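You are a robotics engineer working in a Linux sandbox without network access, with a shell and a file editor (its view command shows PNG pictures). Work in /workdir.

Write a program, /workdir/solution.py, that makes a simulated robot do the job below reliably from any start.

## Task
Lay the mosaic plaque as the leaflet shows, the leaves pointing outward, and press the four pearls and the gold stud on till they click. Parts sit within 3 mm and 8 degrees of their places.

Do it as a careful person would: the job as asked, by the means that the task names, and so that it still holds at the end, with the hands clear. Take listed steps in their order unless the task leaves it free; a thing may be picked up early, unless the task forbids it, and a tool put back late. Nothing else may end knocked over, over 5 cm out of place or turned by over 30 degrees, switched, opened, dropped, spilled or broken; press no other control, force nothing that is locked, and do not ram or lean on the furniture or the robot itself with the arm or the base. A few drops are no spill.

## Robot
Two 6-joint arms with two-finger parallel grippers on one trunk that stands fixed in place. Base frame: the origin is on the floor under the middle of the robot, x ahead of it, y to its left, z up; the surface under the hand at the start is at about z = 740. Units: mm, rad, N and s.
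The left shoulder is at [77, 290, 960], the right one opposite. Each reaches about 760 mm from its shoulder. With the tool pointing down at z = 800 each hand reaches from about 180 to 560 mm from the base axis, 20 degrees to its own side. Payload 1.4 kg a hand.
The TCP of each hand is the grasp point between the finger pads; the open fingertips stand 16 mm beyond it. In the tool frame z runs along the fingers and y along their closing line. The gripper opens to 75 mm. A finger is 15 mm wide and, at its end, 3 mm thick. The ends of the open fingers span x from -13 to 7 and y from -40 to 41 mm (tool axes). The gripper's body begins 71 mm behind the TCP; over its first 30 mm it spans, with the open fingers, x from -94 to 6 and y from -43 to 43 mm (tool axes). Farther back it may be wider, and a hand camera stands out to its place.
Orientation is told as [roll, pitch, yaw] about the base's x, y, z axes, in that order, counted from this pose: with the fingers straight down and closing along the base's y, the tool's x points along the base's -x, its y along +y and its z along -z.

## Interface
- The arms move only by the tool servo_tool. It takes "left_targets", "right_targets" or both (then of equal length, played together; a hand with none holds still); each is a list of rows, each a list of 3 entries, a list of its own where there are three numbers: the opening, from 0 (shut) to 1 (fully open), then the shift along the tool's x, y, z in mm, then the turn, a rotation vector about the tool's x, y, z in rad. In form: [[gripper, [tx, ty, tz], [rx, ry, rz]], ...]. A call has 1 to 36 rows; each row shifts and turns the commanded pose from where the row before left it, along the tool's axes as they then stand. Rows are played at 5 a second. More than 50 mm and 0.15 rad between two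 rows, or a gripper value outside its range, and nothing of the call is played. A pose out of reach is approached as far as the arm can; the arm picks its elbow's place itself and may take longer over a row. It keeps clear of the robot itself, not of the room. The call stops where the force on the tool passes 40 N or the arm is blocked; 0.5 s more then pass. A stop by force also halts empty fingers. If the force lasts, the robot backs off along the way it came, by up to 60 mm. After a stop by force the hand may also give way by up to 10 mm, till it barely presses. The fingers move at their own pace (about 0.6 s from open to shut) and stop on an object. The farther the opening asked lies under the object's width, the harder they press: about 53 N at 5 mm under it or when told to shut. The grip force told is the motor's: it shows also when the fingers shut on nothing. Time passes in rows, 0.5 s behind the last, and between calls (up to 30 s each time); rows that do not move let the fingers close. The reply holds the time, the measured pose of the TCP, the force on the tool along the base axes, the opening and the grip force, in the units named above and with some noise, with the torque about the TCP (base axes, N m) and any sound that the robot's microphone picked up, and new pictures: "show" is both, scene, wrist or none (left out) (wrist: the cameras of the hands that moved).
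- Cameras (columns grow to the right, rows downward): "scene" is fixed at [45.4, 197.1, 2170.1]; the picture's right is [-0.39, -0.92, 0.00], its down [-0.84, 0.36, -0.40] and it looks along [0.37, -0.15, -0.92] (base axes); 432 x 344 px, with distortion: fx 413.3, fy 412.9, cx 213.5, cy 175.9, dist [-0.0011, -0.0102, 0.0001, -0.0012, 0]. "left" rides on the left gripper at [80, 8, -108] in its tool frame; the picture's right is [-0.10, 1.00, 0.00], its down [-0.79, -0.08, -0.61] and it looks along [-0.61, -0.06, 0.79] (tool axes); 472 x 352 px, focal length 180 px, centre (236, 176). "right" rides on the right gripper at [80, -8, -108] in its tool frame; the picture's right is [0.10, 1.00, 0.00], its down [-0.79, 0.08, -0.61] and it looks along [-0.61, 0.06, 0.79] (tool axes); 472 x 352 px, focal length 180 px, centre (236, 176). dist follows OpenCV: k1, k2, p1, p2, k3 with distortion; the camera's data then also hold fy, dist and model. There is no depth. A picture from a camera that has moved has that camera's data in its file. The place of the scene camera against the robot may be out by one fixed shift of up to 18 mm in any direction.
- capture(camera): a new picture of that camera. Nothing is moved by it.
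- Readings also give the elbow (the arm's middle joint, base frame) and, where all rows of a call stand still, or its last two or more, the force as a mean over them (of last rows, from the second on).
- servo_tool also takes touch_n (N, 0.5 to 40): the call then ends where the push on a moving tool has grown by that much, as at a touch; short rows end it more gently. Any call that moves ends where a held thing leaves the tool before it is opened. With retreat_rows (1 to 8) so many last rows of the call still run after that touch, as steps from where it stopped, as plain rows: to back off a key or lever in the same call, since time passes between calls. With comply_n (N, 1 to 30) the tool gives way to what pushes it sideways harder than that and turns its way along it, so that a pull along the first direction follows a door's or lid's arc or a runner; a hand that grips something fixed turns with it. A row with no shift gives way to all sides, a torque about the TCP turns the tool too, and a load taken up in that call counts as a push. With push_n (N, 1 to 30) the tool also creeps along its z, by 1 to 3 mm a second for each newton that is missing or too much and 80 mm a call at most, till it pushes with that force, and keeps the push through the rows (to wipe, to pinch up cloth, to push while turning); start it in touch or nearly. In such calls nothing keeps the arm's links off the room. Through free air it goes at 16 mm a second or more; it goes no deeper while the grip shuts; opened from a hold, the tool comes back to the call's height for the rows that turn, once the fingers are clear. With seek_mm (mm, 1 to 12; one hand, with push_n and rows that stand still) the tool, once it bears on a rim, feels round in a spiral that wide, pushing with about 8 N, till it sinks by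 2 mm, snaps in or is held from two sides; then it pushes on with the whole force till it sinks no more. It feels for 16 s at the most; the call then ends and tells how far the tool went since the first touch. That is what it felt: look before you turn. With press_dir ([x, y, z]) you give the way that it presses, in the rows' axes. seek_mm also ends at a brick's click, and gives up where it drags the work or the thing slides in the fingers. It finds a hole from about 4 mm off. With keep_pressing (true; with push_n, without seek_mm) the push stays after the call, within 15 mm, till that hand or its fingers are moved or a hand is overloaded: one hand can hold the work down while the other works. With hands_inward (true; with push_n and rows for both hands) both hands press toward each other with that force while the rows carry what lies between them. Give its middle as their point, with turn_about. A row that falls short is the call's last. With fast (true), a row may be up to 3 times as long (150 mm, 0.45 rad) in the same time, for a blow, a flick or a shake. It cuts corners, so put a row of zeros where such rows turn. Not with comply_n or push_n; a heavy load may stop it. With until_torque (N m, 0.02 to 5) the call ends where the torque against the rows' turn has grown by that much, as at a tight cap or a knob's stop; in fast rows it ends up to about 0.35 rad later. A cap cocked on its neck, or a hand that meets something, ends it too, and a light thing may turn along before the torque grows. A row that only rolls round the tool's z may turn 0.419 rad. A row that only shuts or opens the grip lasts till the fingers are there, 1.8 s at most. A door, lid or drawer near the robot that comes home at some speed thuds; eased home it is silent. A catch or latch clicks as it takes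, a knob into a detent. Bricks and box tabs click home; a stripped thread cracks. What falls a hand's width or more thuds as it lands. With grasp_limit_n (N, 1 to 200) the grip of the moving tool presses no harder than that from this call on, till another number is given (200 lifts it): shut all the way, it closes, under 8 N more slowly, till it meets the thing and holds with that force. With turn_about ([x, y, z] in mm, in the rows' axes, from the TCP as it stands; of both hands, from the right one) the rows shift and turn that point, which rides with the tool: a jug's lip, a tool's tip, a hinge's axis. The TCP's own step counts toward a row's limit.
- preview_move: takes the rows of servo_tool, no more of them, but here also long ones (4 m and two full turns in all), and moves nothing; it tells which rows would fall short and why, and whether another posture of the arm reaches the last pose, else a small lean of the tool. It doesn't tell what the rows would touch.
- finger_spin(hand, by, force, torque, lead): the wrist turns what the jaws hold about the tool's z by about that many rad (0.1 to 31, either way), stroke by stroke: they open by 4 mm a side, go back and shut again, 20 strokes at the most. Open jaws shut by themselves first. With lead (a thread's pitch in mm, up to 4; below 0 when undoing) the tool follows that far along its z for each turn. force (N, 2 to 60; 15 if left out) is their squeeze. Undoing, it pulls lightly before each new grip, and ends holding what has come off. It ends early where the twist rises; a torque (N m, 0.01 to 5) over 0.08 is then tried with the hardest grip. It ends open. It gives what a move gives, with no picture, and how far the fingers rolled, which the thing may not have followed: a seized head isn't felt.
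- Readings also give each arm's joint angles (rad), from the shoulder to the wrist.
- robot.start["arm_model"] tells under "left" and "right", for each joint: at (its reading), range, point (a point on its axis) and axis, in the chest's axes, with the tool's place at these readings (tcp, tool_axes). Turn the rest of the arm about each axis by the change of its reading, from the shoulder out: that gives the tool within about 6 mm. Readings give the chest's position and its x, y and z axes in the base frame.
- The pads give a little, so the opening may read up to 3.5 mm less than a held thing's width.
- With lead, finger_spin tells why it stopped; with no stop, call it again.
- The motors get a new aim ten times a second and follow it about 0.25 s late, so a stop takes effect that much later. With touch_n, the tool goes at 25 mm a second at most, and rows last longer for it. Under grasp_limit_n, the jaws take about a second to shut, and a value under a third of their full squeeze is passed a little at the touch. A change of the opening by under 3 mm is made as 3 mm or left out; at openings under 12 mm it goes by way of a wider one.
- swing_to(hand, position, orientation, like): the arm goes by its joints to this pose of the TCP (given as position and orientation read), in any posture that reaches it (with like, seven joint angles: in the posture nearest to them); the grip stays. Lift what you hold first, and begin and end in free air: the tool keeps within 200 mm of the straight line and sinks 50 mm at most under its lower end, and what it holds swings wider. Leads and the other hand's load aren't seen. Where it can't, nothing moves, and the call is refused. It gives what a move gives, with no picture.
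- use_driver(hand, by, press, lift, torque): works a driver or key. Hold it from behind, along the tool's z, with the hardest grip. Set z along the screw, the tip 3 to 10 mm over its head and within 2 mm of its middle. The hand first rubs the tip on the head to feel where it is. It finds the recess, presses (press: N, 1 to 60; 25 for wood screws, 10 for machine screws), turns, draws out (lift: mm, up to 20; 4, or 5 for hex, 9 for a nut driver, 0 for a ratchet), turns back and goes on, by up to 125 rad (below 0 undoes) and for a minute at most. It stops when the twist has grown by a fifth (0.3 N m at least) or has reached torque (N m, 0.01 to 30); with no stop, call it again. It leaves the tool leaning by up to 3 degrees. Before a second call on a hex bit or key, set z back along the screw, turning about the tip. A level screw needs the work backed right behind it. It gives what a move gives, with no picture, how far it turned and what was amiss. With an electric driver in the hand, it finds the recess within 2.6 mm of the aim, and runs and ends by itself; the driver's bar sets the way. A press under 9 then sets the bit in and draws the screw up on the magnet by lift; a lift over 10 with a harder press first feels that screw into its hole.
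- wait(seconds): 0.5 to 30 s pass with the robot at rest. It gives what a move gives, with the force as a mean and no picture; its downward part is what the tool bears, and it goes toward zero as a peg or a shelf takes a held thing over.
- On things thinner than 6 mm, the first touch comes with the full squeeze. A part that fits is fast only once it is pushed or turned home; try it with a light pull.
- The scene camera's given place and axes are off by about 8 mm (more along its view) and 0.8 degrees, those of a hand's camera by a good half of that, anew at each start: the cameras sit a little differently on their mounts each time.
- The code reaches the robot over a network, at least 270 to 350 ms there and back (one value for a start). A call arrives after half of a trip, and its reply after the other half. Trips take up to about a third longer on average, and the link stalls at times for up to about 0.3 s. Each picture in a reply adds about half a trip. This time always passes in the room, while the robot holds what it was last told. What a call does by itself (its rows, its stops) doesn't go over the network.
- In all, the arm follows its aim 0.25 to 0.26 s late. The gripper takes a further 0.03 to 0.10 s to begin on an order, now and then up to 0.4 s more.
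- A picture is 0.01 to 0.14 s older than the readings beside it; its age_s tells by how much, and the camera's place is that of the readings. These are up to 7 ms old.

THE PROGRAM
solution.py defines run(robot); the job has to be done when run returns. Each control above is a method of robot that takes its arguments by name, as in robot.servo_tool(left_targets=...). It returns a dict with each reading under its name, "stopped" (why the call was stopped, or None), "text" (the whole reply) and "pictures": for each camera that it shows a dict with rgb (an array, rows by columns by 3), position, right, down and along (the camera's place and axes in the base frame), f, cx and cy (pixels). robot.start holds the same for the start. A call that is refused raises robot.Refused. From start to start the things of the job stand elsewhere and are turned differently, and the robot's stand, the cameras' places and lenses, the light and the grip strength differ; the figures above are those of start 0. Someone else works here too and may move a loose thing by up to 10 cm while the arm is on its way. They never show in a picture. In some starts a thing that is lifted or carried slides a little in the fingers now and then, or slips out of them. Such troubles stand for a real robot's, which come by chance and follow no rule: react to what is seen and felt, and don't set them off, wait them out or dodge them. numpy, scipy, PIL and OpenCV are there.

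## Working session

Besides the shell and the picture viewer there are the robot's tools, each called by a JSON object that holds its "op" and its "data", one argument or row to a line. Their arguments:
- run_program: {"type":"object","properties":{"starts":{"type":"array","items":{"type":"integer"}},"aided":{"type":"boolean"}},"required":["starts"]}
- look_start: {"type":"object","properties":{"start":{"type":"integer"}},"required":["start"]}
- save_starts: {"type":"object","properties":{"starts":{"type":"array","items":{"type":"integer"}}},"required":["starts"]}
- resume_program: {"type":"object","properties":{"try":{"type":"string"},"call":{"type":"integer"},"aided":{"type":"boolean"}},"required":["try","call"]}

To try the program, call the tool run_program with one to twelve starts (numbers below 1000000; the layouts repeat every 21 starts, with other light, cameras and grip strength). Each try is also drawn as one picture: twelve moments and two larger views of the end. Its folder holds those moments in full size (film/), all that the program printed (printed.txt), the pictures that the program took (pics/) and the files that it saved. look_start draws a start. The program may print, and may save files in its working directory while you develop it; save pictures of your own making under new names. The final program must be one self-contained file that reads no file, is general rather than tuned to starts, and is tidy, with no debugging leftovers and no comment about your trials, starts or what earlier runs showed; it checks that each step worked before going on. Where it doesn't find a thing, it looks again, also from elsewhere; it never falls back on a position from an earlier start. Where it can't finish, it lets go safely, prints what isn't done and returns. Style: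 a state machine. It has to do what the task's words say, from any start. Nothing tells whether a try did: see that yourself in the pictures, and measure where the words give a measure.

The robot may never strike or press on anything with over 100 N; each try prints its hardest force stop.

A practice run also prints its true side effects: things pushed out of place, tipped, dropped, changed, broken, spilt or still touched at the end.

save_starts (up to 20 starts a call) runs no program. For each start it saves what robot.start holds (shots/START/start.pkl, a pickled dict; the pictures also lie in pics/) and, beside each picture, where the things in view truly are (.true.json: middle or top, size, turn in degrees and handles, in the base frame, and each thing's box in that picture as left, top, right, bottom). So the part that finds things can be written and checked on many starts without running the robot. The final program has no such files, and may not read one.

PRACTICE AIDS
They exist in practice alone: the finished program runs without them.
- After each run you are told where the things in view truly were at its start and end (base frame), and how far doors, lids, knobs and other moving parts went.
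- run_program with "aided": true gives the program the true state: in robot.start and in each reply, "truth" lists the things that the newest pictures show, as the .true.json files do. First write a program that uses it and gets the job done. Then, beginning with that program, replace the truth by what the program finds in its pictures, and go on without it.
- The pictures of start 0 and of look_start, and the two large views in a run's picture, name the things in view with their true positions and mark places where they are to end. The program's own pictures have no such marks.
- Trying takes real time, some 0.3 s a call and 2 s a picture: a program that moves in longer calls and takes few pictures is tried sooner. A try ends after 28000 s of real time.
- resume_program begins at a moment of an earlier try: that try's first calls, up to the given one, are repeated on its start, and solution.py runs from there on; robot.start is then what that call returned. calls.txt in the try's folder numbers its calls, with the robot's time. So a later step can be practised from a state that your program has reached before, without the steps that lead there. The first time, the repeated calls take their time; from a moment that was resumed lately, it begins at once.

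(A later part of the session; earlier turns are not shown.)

```bash
cd /workdir; cat src/e_world.py src/f_arm.py
```

```text
# ---------------------------------------------------------------------------
# One Kalman filter for the errors of both arms and the poses of all things
# ---------------------------------------------------------------------------

MOUNTS = {"left": step_pose((79.89, 7.85, -108.07, -0.4965, -0.5472, 1.6016)),
          "right": step_pose((79.85, -7.75, -107.66, -0.533, -0.4836, 1.4153))}
OFFSET, ROOT, MOUNT, FLEX, RIPPLE = (slice(6 * k, 6 * k + 6) for k in range(5))
STRETCH = 30
ARM_SPREAD = np.array([0.05] * 6 + [22, 22, 15, 0.02, 0.02, 1e-6] + [4, 4, 5, 0.008, 0.008, 0.008]
                      + [1e-6, 0.0004, 0.001, 0.005, 0.015, 1e-6] + [0.0008, 0.0008, 0.0012, 0.002, 0.002, 0.002] + [0.07])
USUAL_FLEX = np.array([0, 0.0006, 0.0006, 0.008, 0.025, 0])
# A nearly stretched arm falls short of its readings: the elbow stays more bent, the hand keeps its direction.
FOLDING = np.array([0, -0.49, 1, -0.51, 0, 0])
ELBOWS = np.linspace(-1.12, 1.6, 273)


def stretch_of(elbow):
    return np.exp(np.minimum((-1 - elbow) / 0.115, 1.1))


def gravity_torques(side, joints):
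    tool, points, axes = arm_chain(side, joints)
    middles = np.r_[(points[:5] + points[1:6]) / 2, [apply(tool, (-40, 0, -95))]]
    return np.array([9.81e-3 * np.cross(UP, LINK_MASSES[j:] @ (middles[j:] - points[j])) @ axes[j] for j in range(6)])


class Thing:
    """A part whose pose the filter follows."""

    def __init__(self, kind, place, span=None):
        self.kind, self.pose, self.span = kind, place, span
        self.shape = SHAPES[kind]
        self.placed = self.levelled = False
        self.trust, self.last_view = 1, None

    @property
    def position(self):
        return self.pose[:3, 3]


class World:
    """Tells where a hand's camera truly is at given joint readings, and where the things are."""

    def __init__(self):
        size = len(ARM_SPREAD)
        self.spans = {"left": np.arange(size), "right": size + np.arange(size)}
        self.errors = {side: np.zeros(size) for side in self.spans}
        self.covariance = np.diag(np.tile(ARM_SPREAD, 2) ** 2)
        self.last_joints = {side: np.zeros(6) for side in self.spans}
        self.things = []
        for side, errors in self.errors.items():
            errors[FLEX], errors[STRETCH] = USUAL_FLEX, 0.04
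            # In the middle of its reach a hand is about where it is read; there the left one defines the filter's frame.
            tool = pose(SHOULDERS[side] + (380, 0, -100), leaning(0, 0))
            rows = self.sensitivity(side, joints_for(side, tool), tool)[:3]
            rows = np.r_[rows, np.eye(2 * size)[self.spans[side][:1]]]
            spread = np.array((0.1, 0.1, 6, 1e-4) if side == "left" else (12, 12, 6, 0.05))
            self.correct(rows, np.diag(1 / spread ** 2), np.zeros(4))

    def add(self, kind, place, spread):
        thing = Thing(kind, place, len(self.covariance) + np.arange(6))
        self.covariance = np.pad(self.covariance, (0, 6))
        self.things.append(thing)
        self.loosen(thing, spread)
        return thing

    def remove(self, thing):
        self.things.remove(thing)
        self.covariance = np.delete(np.delete(self.covariance, thing.span, 0), thing.span, 1)
        for other in self.things:
            other.span = other.span - 6 * (other.span > thing.span)

    def find(self, kind):
        return next((thing for thing in self.things if thing.kind == kind), None)

    def height_doubt(self, thing):
        up = thing.pose[2, :3]
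        return np.sqrt(up @ self.covariance[np.ix_(thing.span[:3], thing.span[:3])] @ up)

    def loosen(self, thing, spread):
        """Allow for the thing having moved by about this much, in its own axes."""
        self.covariance[thing.span, thing.span] += np.square(spread)

    def root(self, side):
        shoulder = pose(SHOULDERS[side])
        return shoulder @ step_pose(self.errors[side][ROOT]) @ inverse(shoulder)

    def mount(self, side):
        return MOUNTS[side] @ step_pose(self.errors[side][MOUNT])

    def joint_errors(self, side, joints):
        errors = self.errors[side]
        return (errors[OFFSET] + errors[RIPPLE] + errors[FLEX] * gravity_torques(side, joints + errors[OFFSET])
                + errors[STRETCH] * stretch_of(joints[2]) * FOLDING)

    def camera(self, side, joints):
        return self.root(side) @ tool_at(side, joints + self.joint_errors(side, joints)) @ self.mount(side)

    def rough_joints(self, side, cameras):
        """The readings at which the camera stands at each of the given poses, leaving out the arm's sag and stretch."""
        return joints_for(side, inverse(self.root(side)) @ cameras @ inverse(self.mount(side))) - self.errors[side][OFFSET]

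    def elbows(self, side):
        """The elbow's readings, as far as the arm's reach grows with them, and the angles that they stand for."""
        bent = ELBOWS + self.errors[side][STRETCH] * stretch_of(ELBOWS)
        first = np.argmax(np.diff(bent) > 0.25 * np.diff(ELBOWS))
        return ELBOWS[first:], bent[first:]

    def joints(self, side, camera):
        joints = rough = self.rough_joints(side, camera)
        readings, bent = self.elbows(side)
        for _ in range(2):
            stretch = self.errors[side][STRETCH] * stretch_of(joints[2]) * FOLDING
            wanted = rough + self.errors[side][OFFSET] - self.joint_errors(side, joints) + stretch
            joints = wanted + (np.interp(wanted[2], bent, readings) - wanted[2]) * FOLDING
        return joints

    def arrive(self, side, joints):
        """The small errors that vary with posture are forgotten as the arm moves on."""
        kept = 0.93 * np.exp(-np.linalg.norm(joints - self.last_joints[side]) / 0.25)
        self.last_joints[side] = joints
        span = self.spans[side][RIPPLE]
        self.errors[side][RIPPLE] *= kept
        self.covariance[span] *= kept
        self.covariance[:, span] *= kept
        self.covariance[span, span] += (1 - kept ** 2) * ARM_SPREAD[RIPPLE] ** 2
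        self.covariance[self.spans[side], self.spans[side]] += (0.004 * ARM_SPREAD) ** 2
        stretch = self.spans[side][STRETCH]
        self.covariance[stretch, stretch] += (1 - kept) * (0.003 + 0.15 * abs(self.errors[side][STRETCH])) ** 2

    def sensitivity(self, side, joints, place, thing=None):
        """How a thing at this place seems to move, in its own axes, with each of the filter's errors."""
        _, points, axes = arm_chain(side, joints + self.joint_errors(side, joints))
        turns = np.c_[np.cross(points[:6], axes), axes].T
        twists = np.c_[turns, twist_map(pose(SHOULDERS[side])), twist_map(self.camera(side, joints)),
                       turns * gravity_torques(side, joints + self.errors[side][OFFSET]), turns,
                       turns @ FOLDING * stretch_of(joints[2])]
        result = np.zeros((6, len(self.covariance)))
        result[:, self.spans[side]] = -twist_map(inverse(place)) @ twists
        if thing:
            result[:, thing.span] = np.eye(6)
        return result

    def doubt(self, side, joints, place, thing=None):
        """The covariance of a thing's pose as seen from a hand's camera."""
        rows = self.sensitivity(side, joints, place, thing)
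        return rows @ self.covariance @ rows.T

    def correct(self, rows, information, pull):
        """Take in a measurement of rows @ errors, given by its information matrix and vector."""
        cross = self.covariance @ rows.T
        gain = cross @ np.linalg.inv(np.eye(len(rows)) + information @ rows @ cross)
        self.covariance -= gain @ information @ cross.T
        self.covariance = (self.covariance + self.covariance.T) / 2
        self.shift(gain @ pull)

    def shift(self, change):
        for side, span in self.spans.items():
            self.errors[side] += change[span]
        for thing in self.things:
            thing.pose = thing.pose @ step_pose(change[thing.span])

    def observe(self, side, joints, thing, fit, noise):
        """Take in a fit made with the camera where the filter has it; noise covers the fit's bias."""
        seen = inverse(self.camera(side, joints)) @ fit.pose
        soften = np.linalg.inv(np.eye(6) + fit.information @ noise)
        information, pull = soften @ fit.information, soften @ fit.pull
        change = np.zeros(len(self.covariance))
        for last in (False, False, True):
            rows = self.sensitivity(side, joints, thing.pose, thing)
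            rest = pose_step(inverse(thing.pose) @ self.camera(side, joints) @ seen) + rows @ change
            self.shift(-change)
            if last:
                return self.correct(rows, information, information @ rest + pull)
            cross = self.covariance @ rows.T
            change = cross @ np.linalg.solve(np.eye(6) + information @ rows @ cross, information @ rest + pull)
            self.shift(change)

    def observe_mount(self, side, mount, spread):
        rows = np.eye(len(self.covariance))[self.spans[side][MOUNT]]
        information = np.diag(1 / np.square(spread))
        self.correct(rows, information, information @ pose_step(inverse(self.mount(side)) @ mount))

    def level(self, thing, height=None):
        """Take in that the thing lies flat and, if a height is given, at that height."""
        axes = thing.pose[:3, :3]
        rows = np.zeros((3, len(self.covariance)))
        rows[:2, thing.span[3:]], rows[2, thing.span[:3]] = axes[:2], axes[2]
        rest = np.r_[np.cross(axes[:, 2], UP)[:2], (height or 0) - thing.position[2]]
        information = np.diag(np.square([1 / 0.002, 1 / 0.002, 1 / 0.3 if height else 0]))
        self.correct(rows, information, information @ rest)


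# ---------------------------------------------------------------------------
# Moving an arm. A "hand" pose is the true pose of the tool, as the filter knows it.
# ---------------------------------------------------------------------------

FULL_GAP = 75.0
PINCH = np.array([1.0, 0, 12])
ROWS_PER_CALL = 36
LEAST_RADIUS = 260.0
JOINT_STIFFNESS = np.array([62, 62, 62, 17, 10, 10.0])
# A fading shake of all joints leaves them in the middle of their friction's play.
PLAY = np.array([0.006, 0.016, -0.02, 0.01, 0.008, 0.008])
SHAKE = np.outer([1.5, -1.2, 1, -0.8, 0.6, -0.4, 0, 0], PLAY)
BODY_ROW = 230
WOOD = np.array([195, 170, 130.0])


class Trouble(Exception):
    """A step did not go as planned."""


class Arm:
    def __init__(self, robot, side, world):
        self.robot, self.side, self.world = robot, side, world
        self.mount = MOUNTS[side]
        self.opening = FULL_GAP
        self.load = None
        self.calibrated = False
        self.tints, self.finger_views = [], []
        self.heard = ""
        self.take(robot.start)
        self.aim, self.aim_doubt = self.joints, 0.8

    def take(self, reply):
        self.reply = reply
        self.joints = joints_for(self.side, read_tool(reply, self.side))
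        self.gap = reply[self.side + "_finger_gap"]
        self.force = np.array(reply[self.side + "_ft_force"])
        self.heard += " " + str(reply.get("heard", ""))

    def hand_at(self, joints):
        return self.world.camera(self.side, joints) @ inverse(self.mount)

    @property
    def hand(self):
        return self.hand_at(self.joints)

    def joints_for(self, hand):
        return self.world.joints(self.side, hand @ self.mount)

    def room(self, hands):
        """How much the joints have to spare at each hand pose; below 0 if it is too far off or too near the trunk."""
        points = hands[..., None, :2, 3] - hands[..., None, :2, 2] * np.array([[0], [150]])
        radius = np.linalg.norm(points - SHOULDERS[self.side][:2], axis=-1).min(-1)
        joints = self.world.rough_joints(self.side, hands @ self.mount)
        straight = np.fmin(joints[..., 2] - self.world.elbows(self.side)[1][0], joint_room(joints))
        return np.minimum(straight, (radius - LEAST_RADIUS) / 100)

    def polar(self, hand):
        """Bearing and radius from the shoulder, height, and roll, pitch and yaw against that bearing."""
        x, y, z = hand[:3, 3] - SHOULDERS[self.side]
        bearing = np.arctan2(y, x)
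        angles = Rotation.from_matrix(rotation(-UP * bearing) @ hand[:3, :3] @ DOWN_AXES).as_euler("xyz")
        return np.r_[bearing, np.hypot(x, y), z, angles]

    def from_polar(self, values):
        turn = rotation(UP * values[0])
        return pose(SHOULDERS[self.side] + turn @ (values[1], 0, values[2]),
                    turn @ Rotation.from_euler("xyz", values[3:]).as_matrix() @ DOWN_AXES)

    def course(self, *hands, pace=22.0):
        """Joint aims that sweep from one hand pose to the next, easing in and out of each."""
        course = [self.aim]
        for hand in hands:
            start, goal = course[-1], self.joints_for(hand)
            if joint_room(goal) < -0.1:
                raise Trouble(f"the {self.side} arm does not reach {hand[:3, 3].round()}")
            ends = self.polar(self.hand_at(start)), self.polar(hand)
            stride = pose_step(inverse(self.hand_at(start)) @ hand)
            count = int(max(np.linalg.norm(stride[:3]), 300 * np.linalg.norm(stride[3:])) / pace) + 2
            for share in 0.5 - 0.5 * np.cos(np.linspace(0, np.pi, count + 1)[1:]):
                joints = self.joints_for(self.from_polar(ends[0] + share * (ends[1] - ends[0])))
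                course.append(joints if joint_room(joints) > -0.1 else start + share * (goal - start))
            course.append(goal)
        return course[1:]

    def play(self, course, picture=False, **options):
        """Play joint aims as rows of tool steps."""
        rows, aims = [], [self.aim]
        for goal in course:
            start = aims[-1]
            stride = pose_step(inverse(tool_at(self.side, start)) @ tool_at(self.side, goal))
            count = int(max(np.linalg.norm(stride[:3]) / 42, np.linalg.norm(stride[3:]) / 0.13)) + 1
            aims += [start + (goal - start) * (k + 1) / count for k in range(count)]
        for before, after in zip(aims, aims[1:]):
            stride = pose_step(inverse(tool_at(self.side, before)) @ tool_at(self.side, after))
            rows.append([self.opening / FULL_GAP, stride[:3].tolist(), stride[3:].tolist()])
        for first in range(0, len(rows), ROWS_PER_CALL):
            show = "wrist" if picture and first + ROWS_PER_CALL >= len(rows) else "none"
            targets = {self.side + "_targets": rows[first:first + ROWS_PER_CALL]}
            try:
                self.take(self.robot.servo_tool(**targets, show=show, **options))
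            except self.robot.Refused as refusal:
                raise Trouble(f"the {self.side} arm refused a move: {refusal}")
            if self.reply["stopped"] or "out of reach" in self.reply["text"]:
                self.aim, self.aim_doubt = self.joints, 0.8
                raise Trouble(f"the {self.side} arm stopped: {self.reply['stopped'] or 'out of reach'}")
        self.aim = aims[-1]

    def move(self, *hands, picture=False, settle=True):
        course = self.course(*hands)
        self.play(course + list(course[-1] + SHAKE if settle else []), picture)
        if settle:
            # Commands are relative, so the absolute aim is only known from where the arm comes to rest.
            self.aim = self.aim + self.aim_doubt * (self.joints - self.aim)
            self.aim_doubt = max(self.aim_doubt - 0.3, 0.4)
        return self.view() if picture else None

    def bearing(self, hand, force):
        """The joint aims at which the soft arm, held at this pose, pushes with the given force."""
        joints = self.joints_for(hand)
        _, points, axes = arm_chain(self.side, joints)
        return joints + np.cross(axes, apply(hand, PINCH) - points[:6]) @ force / 1000 / JOINT_STIFFNESS

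    def glide(self, *legs, tremble=0.9, picture=False):
        """Go through (joint aims, rows) legs while the joints tremble, so that friction does not hold them back."""
        course = [self.aim]
        for goal, count in legs:
            course += list(np.linspace(course[-1], goal, count + 1)[1:])
        course += course[-1:] * 5
        swings = tremble * (-1.0) ** np.arange(len(course)) * np.minimum(np.arange(len(course))[::-1] - 1, 4).clip(0) / 4
        self.play(list(course + np.outer(swings, PLAY))[1:], picture)
        return self.view() if picture else None

    def grip(self, opening, picture=False):
        self.opening = float(np.clip(opening, 0, FULL_GAP))
        self.play([self.aim] * 4, picture)
        return self.view() if picture else None

    def view(self):
        """The newest picture, balanced on the table's wood, with the hand masked."""
        picture = self.reply["pictures"][self.side]
        self.world.arrive(self.side, self.joints)
        pixels = picture["rgb"][:150:3, ::3].reshape(-1, 3) / WOOD
        wooden = pixels[(np.ptp(pixels, axis=1) < 0.16 * pixels.mean(1)) & (pixels.mean(1) > 0.62)]
        if len(wooden) > 1500 or not self.tints:
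            self.tints.append(np.median(wooden if len(wooden) else pixels, 0))
        view = View(picture, self.world.camera(self.side, self.joints), np.median(self.tints[:12], 0))
        view.arm, view.joints, view.gap = self, self.joints, self.gap
        self.mask_hand(view)
        return view

    def mask_hand(self, view):
        view.hidden[:] = 0
        view.hidden[BODY_ROW:] = 1
        for rings in view.pixels(apply(inverse(self.mount), finger_rings(view.gap))):
            for pair in zip(rings, rings[1:]):
                hull = cv2.convexHull(np.round(np.concatenate(pair) * 8).astype(np.int32))
                cv2.fillConvexPoly(view.hidden, hull, 1, shift=3)
        view.hidden = cv2.dilate(view.hidden, np.ones((3, 3), np.uint8))

    def find_fingers(self, view):
        """Measure how the camera sits on the hand, from the fingers' outline in all such pictures so far."""
        own = copy.copy(view)
        own.camera, own.hidden = MOUNTS[self.side], np.zeros_like(view.hidden)
        own.hidden[BODY_ROW:] = 1
        self.finger_views.append((own, finger_shape(view.gap)))
        fit = fit_pose(self.finger_views, np.eye(4), (3, 3, 3, 0.006, 0.006, 0.006), ((3, 16), (3, 9), (2, 6)) + COARSE[1:])
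        self.mount = inverse(fit.pose) @ MOUNTS[self.side]
        self.mask_hand(view)
        return fit
```

```bash
cd /workdir; cat src/g_find.py src/h_scout.py
```

```text
# ---------------------------------------------------------------------------
# Finding and following the parts in the hand cameras' pictures
# ---------------------------------------------------------------------------

LEAST_SCORE = {**dict.fromkeys(SHAPES, 0.7), "base": 0.55, "pearl": 0.62, "stud": 0.55}
LEAST_EDGES = {**dict.fromkeys(PLATES, 50), **dict.fromkeys(TILE_COLOURS, 30), **dict.fromkeys(CAP_COLOURS, 9)}
MAP_STEP = 3.0
MAP_GRID = np.stack(np.meshgrid(np.arange(120, 820, MAP_STEP), np.arange(-600, 700, MAP_STEP), indexing="ij"), -1)


def plate_guesses(view, kind):
    """Poses at which the base's or the lattice's pattern best matches the picture as seen from above."""
    height = TABLE + BASE_HEIGHT + (LATTICE_HEIGHT + 1) * (kind == "lattice")
    points = np.c_[MAP_GRID.reshape(-1, 2), np.full(MAP_GRID.size // 2, height)]
    where = view.project(points).reshape(MAP_GRID.shape).astype(np.float32)
    red, green, blue = cv2.split(cv2.remap(view.rgb, where, None, cv2.INTER_LINEAR) + 1)
    seen = view.shows(points).reshape(red.shape)
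    pattern = np.zeros((111, 111), np.float32)

    def paint(outlines, value):
        cv2.fillPoly(pattern, [np.round((o[:, 1::-1] / MAP_STEP + 55) * 8).astype(np.int32) for o in outlines], value, shift=3)

    if kind == "base":
        feature = np.clip((np.sqrt(red * blue) / green - 1.35) / 0.15, -1, 1)
        paint([square(BASE_SIDE + 30)], -1)
        paint([square(BASE_SIDE)], 1)
    else:
        feature = np.clip((np.minimum(green, blue) - 155) / 35, -1, 1)
        paint([square(LATTICE_SIDE + 14)], -1)
        paint([SHAPES[kind].vertices[loop] for loop in SHAPES[kind].loops[-1]], 1)
    yaws = np.arange(-45, 45, 4)
    scores = np.array([cv2.filter2D(feature * seen, -1, cv2.warpAffine(
        pattern, cv2.getRotationMatrix2D((55, 55), float(yaw), 1), pattern.shape)) for yaw in yaws])
    best, guesses = scores.max(0), []
    for _ in range(3):
        i, j = np.unravel_index(np.argmax(best), best.shape)
        if best[i, j] > 0.15 * np.abs(pattern).sum():
            z = height - LATTICE_HEIGHT * (kind == "lattice")
            guesses.append(flat_pose(*MAP_GRID[i, j], z, np.radians(yaws[np.argmax(scores[:, i, j])])))
        cv2.circle(best, (int(j), int(i)), 8, 0, -1)
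    return guesses


def fit_bias(view, thing):
    """The covariance of the error that a fit shares among all its edges; it is greatest along the line of sight."""
    sight = apply(inverse(thing.pose), view.camera[:3, 3]) - thing.shape.middle
    distance = np.linalg.norm(sight)
    blur = 0.25 * distance / view.focal / (BASE_SIDE if thing.kind in PLATES else 14 if thing.kind in CAP_COLOURS else 40)
    noise = np.diag(np.square([0.0006 * distance] * 3 + [blur * (4 if thing.kind in CAP_COLOURS else 1.3)] * 3))
    noise[:3, :3] += np.outer(sight, sight) * blur ** 2
    about = twist_map(pose(thing.shape.middle))
    return about @ noise @ about.T


def stages_for(view, place, doubt, size):
    pixels = (np.sqrt(np.trace(doubt[:3, :3])) + size * np.sqrt(np.trace(doubt[3:, 3:]))) * view.focal
    pixels /= np.linalg.norm(view.camera[:3, 3] - place[:3, 3])
    return FINE if pixels < 2 else COARSE if pixels < 7 or size < 50 else WIDE


# For each small part: the range of hue in degrees, of saturation, and of the area that it shows in square mm.
BLOBS = {"leaf": ((95, 205), (0.15, 1), (150, 1800)), "clover": ((245, 312), (0.08, 1), (150, 1800)),
         "pegged": ((-6, 19), (0.42, 1), (110, 1500)), "daisy": ((44, 66), (0.45, 1), (110, 1500)),
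         "stud": ((26, 54), (0.6, 1), (100, 520)), "pearl": ((-30, 330), (0, 0.24), (70, 380))}


def blob_points(view, kind, base, lattice):
    """Places on the table that show about the colour and the size of a small part."""
    hues, saturations, areas = BLOBS[kind]
    hue, saturation, value = cv2.split(cv2.cvtColor(cv2.GaussianBlur(view.rgb, (0, 0), 0.8), cv2.COLOR_RGB2HSV))
    mask = (((hue - hues[0]) % 360 <= hues[1] - hues[0]) & (saturation >= saturations[0]) & (saturation <= saturations[1])
            & (value > (95 if kind == "pearl" else 55)) & (view.hidden == 0)).astype(np.uint8)
    if lattice and kind == "pearl":
        sketch = Sketch(view, [(lattice.shape, lattice.pose, 1)], np.zeros(2), view.size)
        bars = cv2.resize(sketch.image, view.size, interpolation=cv2.INTER_NEAREST)
        mask[cv2.dilate(bars, np.ones((3, 3), np.uint8)) > 0] = 0
    mask = cv2.morphologyEx(mask, cv2.MORPH_OPEN, np.ones((2, 2), np.uint8))
    mask = cv2.morphologyEx(mask, cv2.MORPH_CLOSE, np.ones((3, 3) if kind == "pearl" else (5, 5), np.uint8))
    points = []
    for contour in cv2.findContours(mask, cv2.RETR_EXTERNAL, cv2.CHAIN_APPROX_NONE)[0]:
        moments = cv2.moments(cv2.convexHull(contour))
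        if moments["m00"] < 12:
            continue
        pixel = np.array([moments["m10"], moments["m01"]]) / moments["m00"] - 1
        point = view.on_plane(pixel, TABLE + BASE_HEIGHT + 8)
        if not base or np.abs(apply(inverse(base.pose), point)[:2]).max() > BASE_SIDE / 2:
            point = view.on_plane(pixel, TABLE + BOARD + 3)
        local = apply(inverse(view.camera), point)
        area = (moments["m00"] + len(contour) / 2) * local[2] ** 3 / np.linalg.norm(local) / view.focal ** 2
        if areas[0] < area < areas[1] and np.linalg.norm(local) < 420:
            points.append(point)
    return points


def lying_pose(centre, heading):
    """A cap on its side, its dome pointing along the heading."""
    return flat_pose(*centre, heading) @ pose(axes=rotation((0, np.pi / 2, 0))) @ pose(-CAP_HEIGHT / 2 * UP)


def cap_fit(view, kind, centre, others=(), leeway=4):
    """The best fit of a cap whose middle is near the given point, upright or on its side."""
    sights, slack = [(view, SHAPES[kind])], (leeway, leeway, leeway, 0.25, 0.25, 0.01)
    upright = fit_pose(sights, pose(centre - CAP_HEIGHT / 2 * UP), slack, COARSE[1:], others)
    centre = apply(upright.pose, CAP_HEIGHT / 2 * UP) if upright.score > 0.4 else centre
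    if upright.misfit < 0.12:
        return upright
    lying = min((fit_pose(sights, lying_pose(centre, k * np.pi / 4), slack, COARSE[2:], others) for k in range(8)),
                key=lambda fit: fit.misfit)
    return lying if lying.misfit < upright.misfit - 0.03 else upright


def tile_fit(view, kind, centre, others=()):
    """The best fit of a tile that stands about upright near the given point."""
    sights, slack = [(view, SHAPES[kind])], (5, 5, 4, 0.15, 0.15, 0.4)
    fits = [fit_pose(sights, flat_pose(*centre - 4 * UP, yaw), slack, COARSE[:3], others) for yaw in np.radians([0, 30, 60])]
    best = min(fits, key=lambda fit: fit.misfit).pose
    turns = range(4 if kind == "leaf" else 1)
    return min((fit_pose(sights, best @ flat_pose(0, 0, 0, k * np.pi / 2), slack, COARSE[1:], others) for k in turns),
               key=lambda fit: fit.misfit)


def plate_fit(view, kind, others=()):
    fits = [fit_pose([(view, SHAPES[kind])], guess, (15, 15, 15, 0.05, 0.05, 0.08), WIDE[2:], others)
            for guess in plate_guesses(view, kind)]
    return max(fits, key=lambda fit: fit.score, default=Fit(np.eye(4)))


GROUND_STEP = 2.0
GROUND_ORIGIN = np.array([100.0, -620])
GROUND = np.stack(np.meshgrid(np.arange(360), np.arange(660), indexing="ij"), -1) * GROUND_STEP + GROUND_ORIGIN


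def ground_cells(points):
    cells = np.round((points[..., :2] - GROUND_ORIGIN) / GROUND_STEP).astype(int)
    return np.clip(cells[..., 0], 0, GROUND.shape[0] - 1), np.clip(cells[..., 1], 0, GROUND.shape[1] - 1)


def middle_of(thing):
    return apply(thing.pose, thing.shape.middle)


def distance_to(view, thing):
    return np.linalg.norm(middle_of(thing) - view.camera[:3, 3])


def share_shown(view, thing):
    return view.shows(apply(thing.pose, thing.shape.edge_points[::7])).mean()


class Scout:
    """Keeps the world up to date from each picture: follows known parts and adds new ones."""

    def __init__(self, world):
        self.world = world
        self.laid = {}
        self.leads = []
        self.woodness = np.zeros(GROUND.shape[:2], np.float32)

    def parts(self):
        """The followed things, and the small parts that are laid on them."""
        return self.world.things + [Thing(seat.kind, place) for seat, place in self.laid_poses().items()]

    def laid_poses(self):
        return {seat: self.world.find(seat.carrier).pose @ offset for seat, offset in self.laid.items()}

    def sits(self, view, seat):
        """Whether the picture shows a laid tile flat in its cell; None if it does not show the place well."""
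        tile, offset = Thing(seat.kind, self.laid_poses()[seat]), self.laid.pop(seat)
        others = self.surroundings(view, tile)
        self.laid[seat] = offset
        if self.world.find(seat.carrier).last_view is not view or share_shown(view, tile) < 0.5:
            return None
        fit = fit_pose([(view, tile.shape)], tile.pose, (0.7, 0.7, 3, 0.1, 0.1, 0.05), COARSE[1:], others)
        corners = apply(inverse(tile.pose) @ fit.pose, np.c_[diamond(TILE_SIDE), np.zeros(4)])
        return bool(fit.score > 0.55 and corners[:, 2].max() < 3)

    def surroundings(self, view, thing):
        """The bodies that may overlap the thing in the picture."""
        def cone(part):
            return unit(middle_of(part) - view.camera[:3, 3]), np.arcsin(min(part.shape.radius / distance_to(view, part), 1))

        sight, spread = cone(thing)
        parts = [(part, 1) for part in self.parts() if part is not thing]
        if view.arm.load and view.arm.load is not thing:
            view.arm.load.pose = view.camera @ inverse(view.arm.mount) @ view.arm.load.grip
            parts.append((view.arm.load, 2))
        return [(part.shape, part.pose, rank) for part, rank in parts
                if np.arccos(min(cone(part)[0] @ sight, 1)) < spread + cone(part)[1]]

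    def study(self, view, focus=None):
        things = sorted(self.world.things, key=lambda t: (t.kind not in PLATES, t is not focus, distance_to(view, t)))
        followed = 0
        for thing in things:
            plate, shown = thing.kind in PLATES, share_shown(view, thing)
            if shown < (0.15 if plate else 0.3 if thing is focus else 0.9) or distance_to(view, thing) > (500 if plate else 330):
                continue
            if self.follow(view, thing):
                followed += 1
            elif plate and not view.arm.calibrated:
                self.follow(view, thing, self.plate_guess(view, thing))
            elif not plate and not thing.placed:
                thing.trust -= 2
                if thing.trust < 0:
                    self.forget(thing)
            if followed >= 6 and not plate:
                break
        self.discover(view)

    def follow(self, view, thing, guess=None):
        """Fit the thing where it is expected, and take the fit in if it is sound."""
        doubt = self.world.doubt(view.arm.side, view.joints, thing.pose, thing)
        slack = 4 * doubt + np.diag(np.square([0.5] * 3 + [0.5 / thing.shape.radius] * 3))
        stages = stages_for(view, thing.pose, doubt, thing.shape.radius)
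        fit = fit_pose([(view, thing.shape)], thing.pose if guess is None else guess, slack, stages,
                       self.surroundings(view, thing), prior=thing.pose)
        moved = pose_step(inverse(thing.pose) @ fit.pose)
        noise = fit_bias(view, thing)
        sound = fit.score > LEAST_SCORE[thing.kind] and fit.count > LEAST_EDGES[thing.kind]
        if not sound or moved @ np.linalg.solve(doubt + noise, moved) > 40:
            return False
        self.world.observe(view.arm.side, view.joints, thing, fit, noise)
        thing.trust, thing.last_view = min(thing.trust + 1, 3), view
        self.rest(thing)
        view.camera = self.world.camera(view.arm.side, view.joints)
        return True

    def rest(self, thing):
        """A small part that lies flat lies either on the table or on a board."""
        cap = thing.kind in CAP_COLOURS
        if thing.kind in PLATES or thing.levelled or thing.placed or tilt_of(thing.pose) > (0.2 if cap else 0.09):
            return
        around = self.woodness[ground_cells(thing.position[:2] + circle(thing.shape.radius + 4, 40))]
        board = np.mean(around[around != 0] < 0) if np.count_nonzero(around) > 15 else 0.4
        doubt = self.world.height_doubt(thing)
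        for height, evident in ((TABLE, board < 0.08), (TABLE + BOARD, board > 0.65)):
            off = abs(thing.position[2] - height)
            if off < 2 + 2 * doubt and evident and thing.trust > 1 or doubt < 1.2 and off < 2.5:
                self.world.level(thing, height)
                thing.levelled = True
                return

    def plate_guess(self, view, plate):
        """Where the picture shows a plate, whatever the filter expects; None if it does not show it well."""
        lattice = self.world.find("lattice")
        stacked = lattice is not None and lattice.placed
        fit = plate_fit(view, "lattice" if stacked else plate.kind)
        if fit.score < (0.6 if self.laid else 0.8) or fit.count < 150 or share_shown(view, Thing(plate.kind, fit.pose)) < 0.55:
            return None
        return fit.pose @ flat_pose(0, 0, 0, np.round((yaw_of(plate.pose) - yaw_of(fit.pose)) / (np.pi / 2)) * np.pi / 2)

    def relocate(self, view, plate):
        """Look for a plate that has been moved, and move what lies on it along."""
        guess = self.plate_guess(view, plate)
        if guess is None:
            return False
        shift = flat_pose(*guess[:2, 3], plate.position[2], yaw_of(guess)) @ inverse(flat_pose(*plate.position, yaw_of(plate.pose)))
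        stack = [thing for thing in self.world.things if thing.placed or thing.kind == "base"]
        moved = stack if plate in stack else [plate]
        for thing in moved:
            thing.pose = shift @ thing.pose
            self.world.loosen(thing, (8, 8, 0, 0, 0, 0.06))
        return all([self.follow(view, thing) or thing is not plate for thing in moved])

    def discover(self, view):
        for kind in PLATES:
            if not self.world.find(kind) and not (view.arm.load and view.arm.load.kind == kind):
                fit = plate_fit(view, kind)
                if fit.score > 0.85 and fit.count > 250:
                    height = TABLE + BASE_HEIGHT + 2 * (kind == "lattice")
                    spread = (30, 30, 0.01, 0.001, 0.001, 0.2) if kind == "base" else (30, 30, 3, 0.02, 0.02, 0.2)
                    self.adopt(view, kind, flat_pose(*fit.pose[:2, 3], height, yaw_of(fit.pose)), spread, fit.pose)
        if not view.arm.calibrated:
            return
        self.map_ground(view)
        lattice, base = self.world.find("lattice"), self.world.find("base")
        for kind in BLOBS:
            for point in blob_points(view, kind, base, lattice):
                if not self.explained(view, point) and not self.identify(view, kind, point):
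                    self.add_lead(kind, point)

    def identify(self, view, kind, point):
        others = self.surroundings(view, Thing(kind, pose(point)))
        fit = (cap_fit if kind in CAP_COLOURS else tile_fit)(view, kind, point, others)
        found = Thing(kind, fit.pose)
        if (fit.score < LEAST_SCORE[kind] + 0.08 or fit.count < 1.5 * LEAST_EDGES[kind]
                or share_shown(view, found) < 0.9 or distance_to(view, found) > 310):
            return False
        turn = 0.5 if kind in CAP_COLOURS else 0.2
        return self.adopt(view, kind, fit.pose, (8, 8, 8, turn, turn, 0.2))

    def adopt(self, view, kind, place, spread, guess=None):
        thing = self.world.add(kind, place, spread)
        thing.trust = 0
        if not self.follow(view, thing, guess):
            self.world.remove(thing)
        return thing in self.world.things

    def add_lead(self, kind, point):
        """Remember a place that is worth a closer look if a part of this kind is missing."""
        if np.all(point[:2] > GROUND[50, 50]) and np.all(point[:2] < GROUND[-40, -30]):
            self.leads.append((kind, point))

    def forget(self, thing):
        if thing in self.world.things:
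            self.world.remove(thing)
            self.add_lead(thing.kind, middle_of(thing))

    def explained(self, view, point):
        """Whether a known small part stands on the line of sight to the point."""
        sight = unit(point - view.camera[:3, 3])
        return any(np.linalg.norm(np.cross(middle_of(part) - view.camera[:3, 3], sight)) < 0.75 * part.shape.radius
                   for part in self.parts() + [view.arm.load] * bool(view.arm.load) if part.kind not in PLATES)

    def map_ground(self, view):
        """Count for each spot how often it showed the table's wood rather than a board."""
        near = np.linalg.norm(GROUND - view.camera[:2, 3], axis=2) < 260
        points = np.c_[GROUND[near], np.full(near.sum(), TABLE + 2)]
        shown = view.shows(points)
        column, row = np.round(view.project(points[shown])).astype(int).T
        red, green, blue = cv2.GaussianBlur(view.rgb, (0, 0), 1.2)[row, column].T + 1
        yellowness = np.log(green ** 2 / (red * blue))
        brown = (red > 1.25 * blue) & (red < 1.85 * blue) & (yellowness > -0.03) & (yellowness < 0.25)
        votes = np.zeros(len(points), np.float32)
        votes[shown] = brown * np.sign(yellowness - 0.08)
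        self.woodness[near] = np.clip(self.woodness[near] + votes, -3, 3)

    def heights(self, without=None):
        """A map of how high the things on the table stand; what is not known as bare table counts as a board."""
        bare = cv2.medianBlur((self.woodness > 0).astype(np.uint8), 5)
        heights = np.where(bare, TABLE, TABLE + BOARD).astype(np.float32)
        tops = []
        for part in self.parts():
            if part is not without:
                points = apply(part.pose, part.shape.vertices)
                for face in np.flatnonzero(part.shape.normals @ part.pose[2, :3] > 0.3):
                    outline = points[part.shape.loops[face][0]]
                    tops.append((outline[:, 2].max(), (outline[:, 1::-1] - GROUND_ORIGIN[::-1]) / GROUND_STEP))
        for top, outline in sorted(tops, key=lambda entry: entry[0]):
            cv2.fillPoly(heights, [np.round(outline * 8).astype(np.int32)], float(top), shift=3)
        return heights
```

```bash
cd /workdir; cat src/i_plan.py
```

```text
# ---------------------------------------------------------------------------
# Choosing grasps, and places on the table where a part can be grasped anew
# ---------------------------------------------------------------------------

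TIP_LENGTH, TIP_HALF_WIDTH = 4.0, 5.4
LEANS = np.radians([-24, -12, 0, 8, 16, 23, 29, 34, 38, 41])
HEADINGS = np.arange(32) * np.pi / 16
GRASP_ROOM = 14.0
CAMERA_HULL = 27 * unit(np.array([(0, 0, -1.0), (1, 0, -1), (-1, 0, -1), (0, 1, -1), (0, -1, -1)]))
REGRASP_COST = 3.0
RANDOM = np.random.default_rng(0)
SPOTS = np.array([(x, y) for x in (250, 300, 350, 400) for y in range(-300, 301, 50)], float)


def pinch(lean, heading, floor, point=(0, 0)):
    """The hand's pose that pinches above the point, with the fingers' lowest corner at the floor."""
    depth = TIP_LENGTH * np.cos(lean) + TIP_HALF_WIDTH * abs(np.sin(lean))
    return pose((*point, floor + depth), leaning(lean, heading)) @ pose(-PINCH)


class Grasps:
    """Hand poses in a part's axes, each with its width and with how far the part is from sitting square in the jaws."""

    def __init__(self, entries):
        self.hands, self.widths, self.skews, self.costs = (np.array(column) for column in zip(*entries))


def knob_skew(kind, heading):
    first, period = {"pegged": (heading, 1), "daisy": (np.pi / 8, np.pi / 4),
                     "clover": (np.pi / 4, np.pi / 2), "leaf": (0, np.pi)}[kind]
    return abs(wrap(heading - first, period))


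def grasps_for(kind):
    if kind == "lattice":
        return Grasps((pinch(lean, heading, -3, -back * CELL_STEP * np.sqrt(2) * np.array([np.cos(heading), np.sin(heading)])),
                       2 * np.sqrt(2) * CELL_STEP - CELL_SIDE, 0, 2 * back)
                      for lean in LEANS[2:] for heading in HEADINGS[4::8] for back in (0, 1))
    if kind in TILE_COLOURS:
        return Grasps((pinch(lean, heading, PLATE_HEIGHT + 3), 2 * np.abs(KNOBS[kind] @ (-np.sin(heading), np.cos(heading))).max(),
                       knob_skew(kind, heading), 3 * knob_skew(kind, heading) + (lean < 0))
                      for lean in LEANS[1:] for heading in HEADINGS)
    radius = CAP_RADII[kind]
    lying = inverse(lying_pose((0, 0, radius), 0))
    entries = []
    for floor, cost in ((2, 0), (5.5, 1.5)):
        entries += [(pinch(lean, 0, floor), 2 * radius, 0, cost + (lean < 0)) for lean in LEANS[1:]]
        entries += [(lying @ pinch(lean, heading, floor, (-2, 0)), 2 * radius + 3 * abs(np.sin(2 * heading)), 1,
                     cost + 3 * abs(wrap(heading, np.pi))) for lean in LEANS for heading in HEADINGS[::2]]
    return Grasps(entries)


GRASPS = {kind: grasps_for(kind) for kind in SHAPES if kind != "base"}


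def spins(place, angles):
    return np.array([place @ flat_pose(0, 0, 0, angle) for angle in angles])


def like_poses(kind, place):
    """The poses of a loose part from which its grasps are counted."""
    if kind not in CAP_COLOURS:
        return place[None]
    if tilt_of(place) < np.pi / 4:
        return spins(place, HEADINGS)
    return spins(place, [np.arctan2(-place[2, 1], -place[2, 0])])


def stations(kind):
    """Poses at which a part may be let go over a spot, and by how much it then has to tip to stand."""
    if kind in TILE_COLOURS:
        poses = spins(np.eye(4), HEADINGS[::2] if kind == "leaf" else HEADINGS[:8:2])
        return poses, np.zeros(len(poses))
    tips = np.repeat(np.radians([0, -12, 12, -24, 24]), 16)
    poses = [flat_pose(0, 0, CAP_RADII[kind] * abs(np.sin(tip)), yaw) @ pose(axes=rotation((0, tip, 0)))
             for tip, yaw in zip(tips, np.tile(HEADINGS[::2], 5))]
    return np.array(poses + [lying_pose((0, 0, CAP_RADII[kind]), yaw) for yaw in HEADINGS[::2]]), np.r_[np.abs(tips), np.zeros(16)]


def hand_points(arm, hands, opening):
    """Points on the fingertips and under the camera, for one hand pose or many."""
    local = np.r_[finger_rings(opening)[:, :3].reshape(-1, 3), [arm.mount[:3, 3]]]
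    points = local @ np.swapaxes(hands[..., :3, :3], -1, -2) + hands[..., None, :3, 3]
    return np.concatenate([points[..., :-1, :], points[..., -1:, :] + CAMERA_HULL], -2)


class Planner:
    """Finds the cheapest way to get a part of one kind onto one of its open seats."""

    def __init__(self, arms, scout, kind, seats):
        self.arms, self.scout, self.kind = list(arms), scout, kind
        self.grasps = GRASPS[kind]
        self.heights = self.blurred_heights()
        self.seats = [seat for seat in seats for _ in seat.turns]
        self.turns = np.concatenate([seat.turns for seat in seats])
        self.goals = np.concatenate([spins(seat.pose, seat.turns) for seat in seats])
        self.values = np.array([seat.delay for seat in self.seats])
        self.onward = self.strains(self.goals) + self.values[:, None] + 20 * self.grasps.skews
        self.onward = self.onward.min(1)
        if kind != "lattice":
            self.add_stations()

    def blurred_heights(self, without=None):
        return cv2.dilate(self.scout.heights(without), np.ones((3, 3), np.uint8))

    def strain(self, arm, hands, heights):
        """How awkward each hand pose is for the arm; infinite where it is out of reach."""
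        costs = np.full(hands.shape[:-2], np.inf)
        usable = (hands[..., 2, 2] < -0.68) & (np.abs(hands[..., 2, 1]) < 0.5)
        hands = hands[usable]
        room = arm.room(hands)
        outward = unit(hands[:, :2, 3] - SHOULDERS[arm.side][:2])
        swing = np.arctan2(np.sum(outward * hands[:, :2, 1], 1), -np.sum(outward * hands[:, :2, 0], 1))
        points = hand_points(arm, hands, self.grasps.widths.min() + GRASP_ROOM)
        squeeze = np.clip(1 - (points[..., 2] - heights[ground_cells(points)]).min(-1), 0, None)
        cost = ((np.arccos(np.minimum(-hands[:, 2, 2], 1)) / 0.55) ** 4 + (hands[:, 2, 1] / 0.25) ** 2 + 2 * squeeze
                + (np.clip(0.3 - room, 0, None) / 0.18) ** 2 + (swing / 2) ** 2)
        costs[usable] = np.where(room > 0.02, cost, np.inf)
        return costs

    def strains(self, places, heights=None):
        """The strain for each arm, place and grasp."""
        hands = places[:, None] @ self.grasps.hands
        return np.array([self.strain(arm, hands, self.heights if heights is None else heights) for arm in self.arms])

    def add_stations(self):
        free = cv2.distanceTransform((self.heights <= TABLE).astype(np.uint8), cv2.DIST_L2, 3) * GROUND_STEP
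        crowding = np.clip(55 - free[ground_cells(SPOTS)], 0, None) / 10
        radii = np.array([np.linalg.norm(SPOTS - SHOULDERS[arm.side][:2], axis=1) for arm in self.arms])
        chosen = np.argsort(crowding + np.abs(radii - 400).max(0) / 60)[:6]
        chosen = chosen[crowding[chosen] < 2.8]
        if not len(chosen):
            return
        local, tips = stations(self.kind)
        places = np.concatenate([pose((*spot, TABLE)) @ local for spot in SPOTS[chosen]])
        strains = self.strains(places)
        standing = np.array([tilt_of(place) < 1 for place in local]) & (self.kind in CAP_COLOURS)
        for _ in range(2):
            values = (strains + self.grasps.costs + self.onward[:, None]).min((0, 2)).reshape(len(chosen), -1)
            if standing.any():
                values[:, standing] = values[:, standing & (tips == 0)].min(1, keepdims=True)
            values = (values + REGRASP_COST + 3 * tips + crowding[chosen, None]).ravel()
            self.onward = np.minimum(self.onward, (strains + values[:, None]).min(1))
        self.goals, self.values = np.concatenate([self.goals, places]), np.r_[self.values, values]

    def pick(self, thing, whim):
        """The cost, the arm, the hand's pose in the part's axes and the width of the best grasp.

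        With a whim above 0 the costs are blurred by that much, so that a failed grasp is not simply repeated.
        """
        places = like_poses(thing.kind, thing.pose)
        costs = self.strains(places, self.blurred_heights(thing)) + self.grasps.costs + self.onward[:, None]
        costs += whim * RANDOM.random(costs.shape)
        arm, place, grasp = np.unravel_index(np.argmin(costs), costs.shape)
        return (costs.min(), self.arms[arm], inverse(thing.pose) @ places[place] @ self.grasps.hands[grasp],
                self.grasps.widths[grasp])

    def put(self, arm, anew):
        """The cost and the best goal for the part in hand: a seat and a turn on it, or else a pose on the table."""
        costs = self.strain(arm, self.goals @ inverse(arm.load.grip), self.heights) + self.values
        costs[:len(self.seats)] += 20 * arm.load.skew + 100 * anew
        best = int(np.argmin(costs))
        if best < len(self.seats):
            return costs[best], self.seats[best], self.turns[best]
        return costs[best], None, self.goals[best]
```

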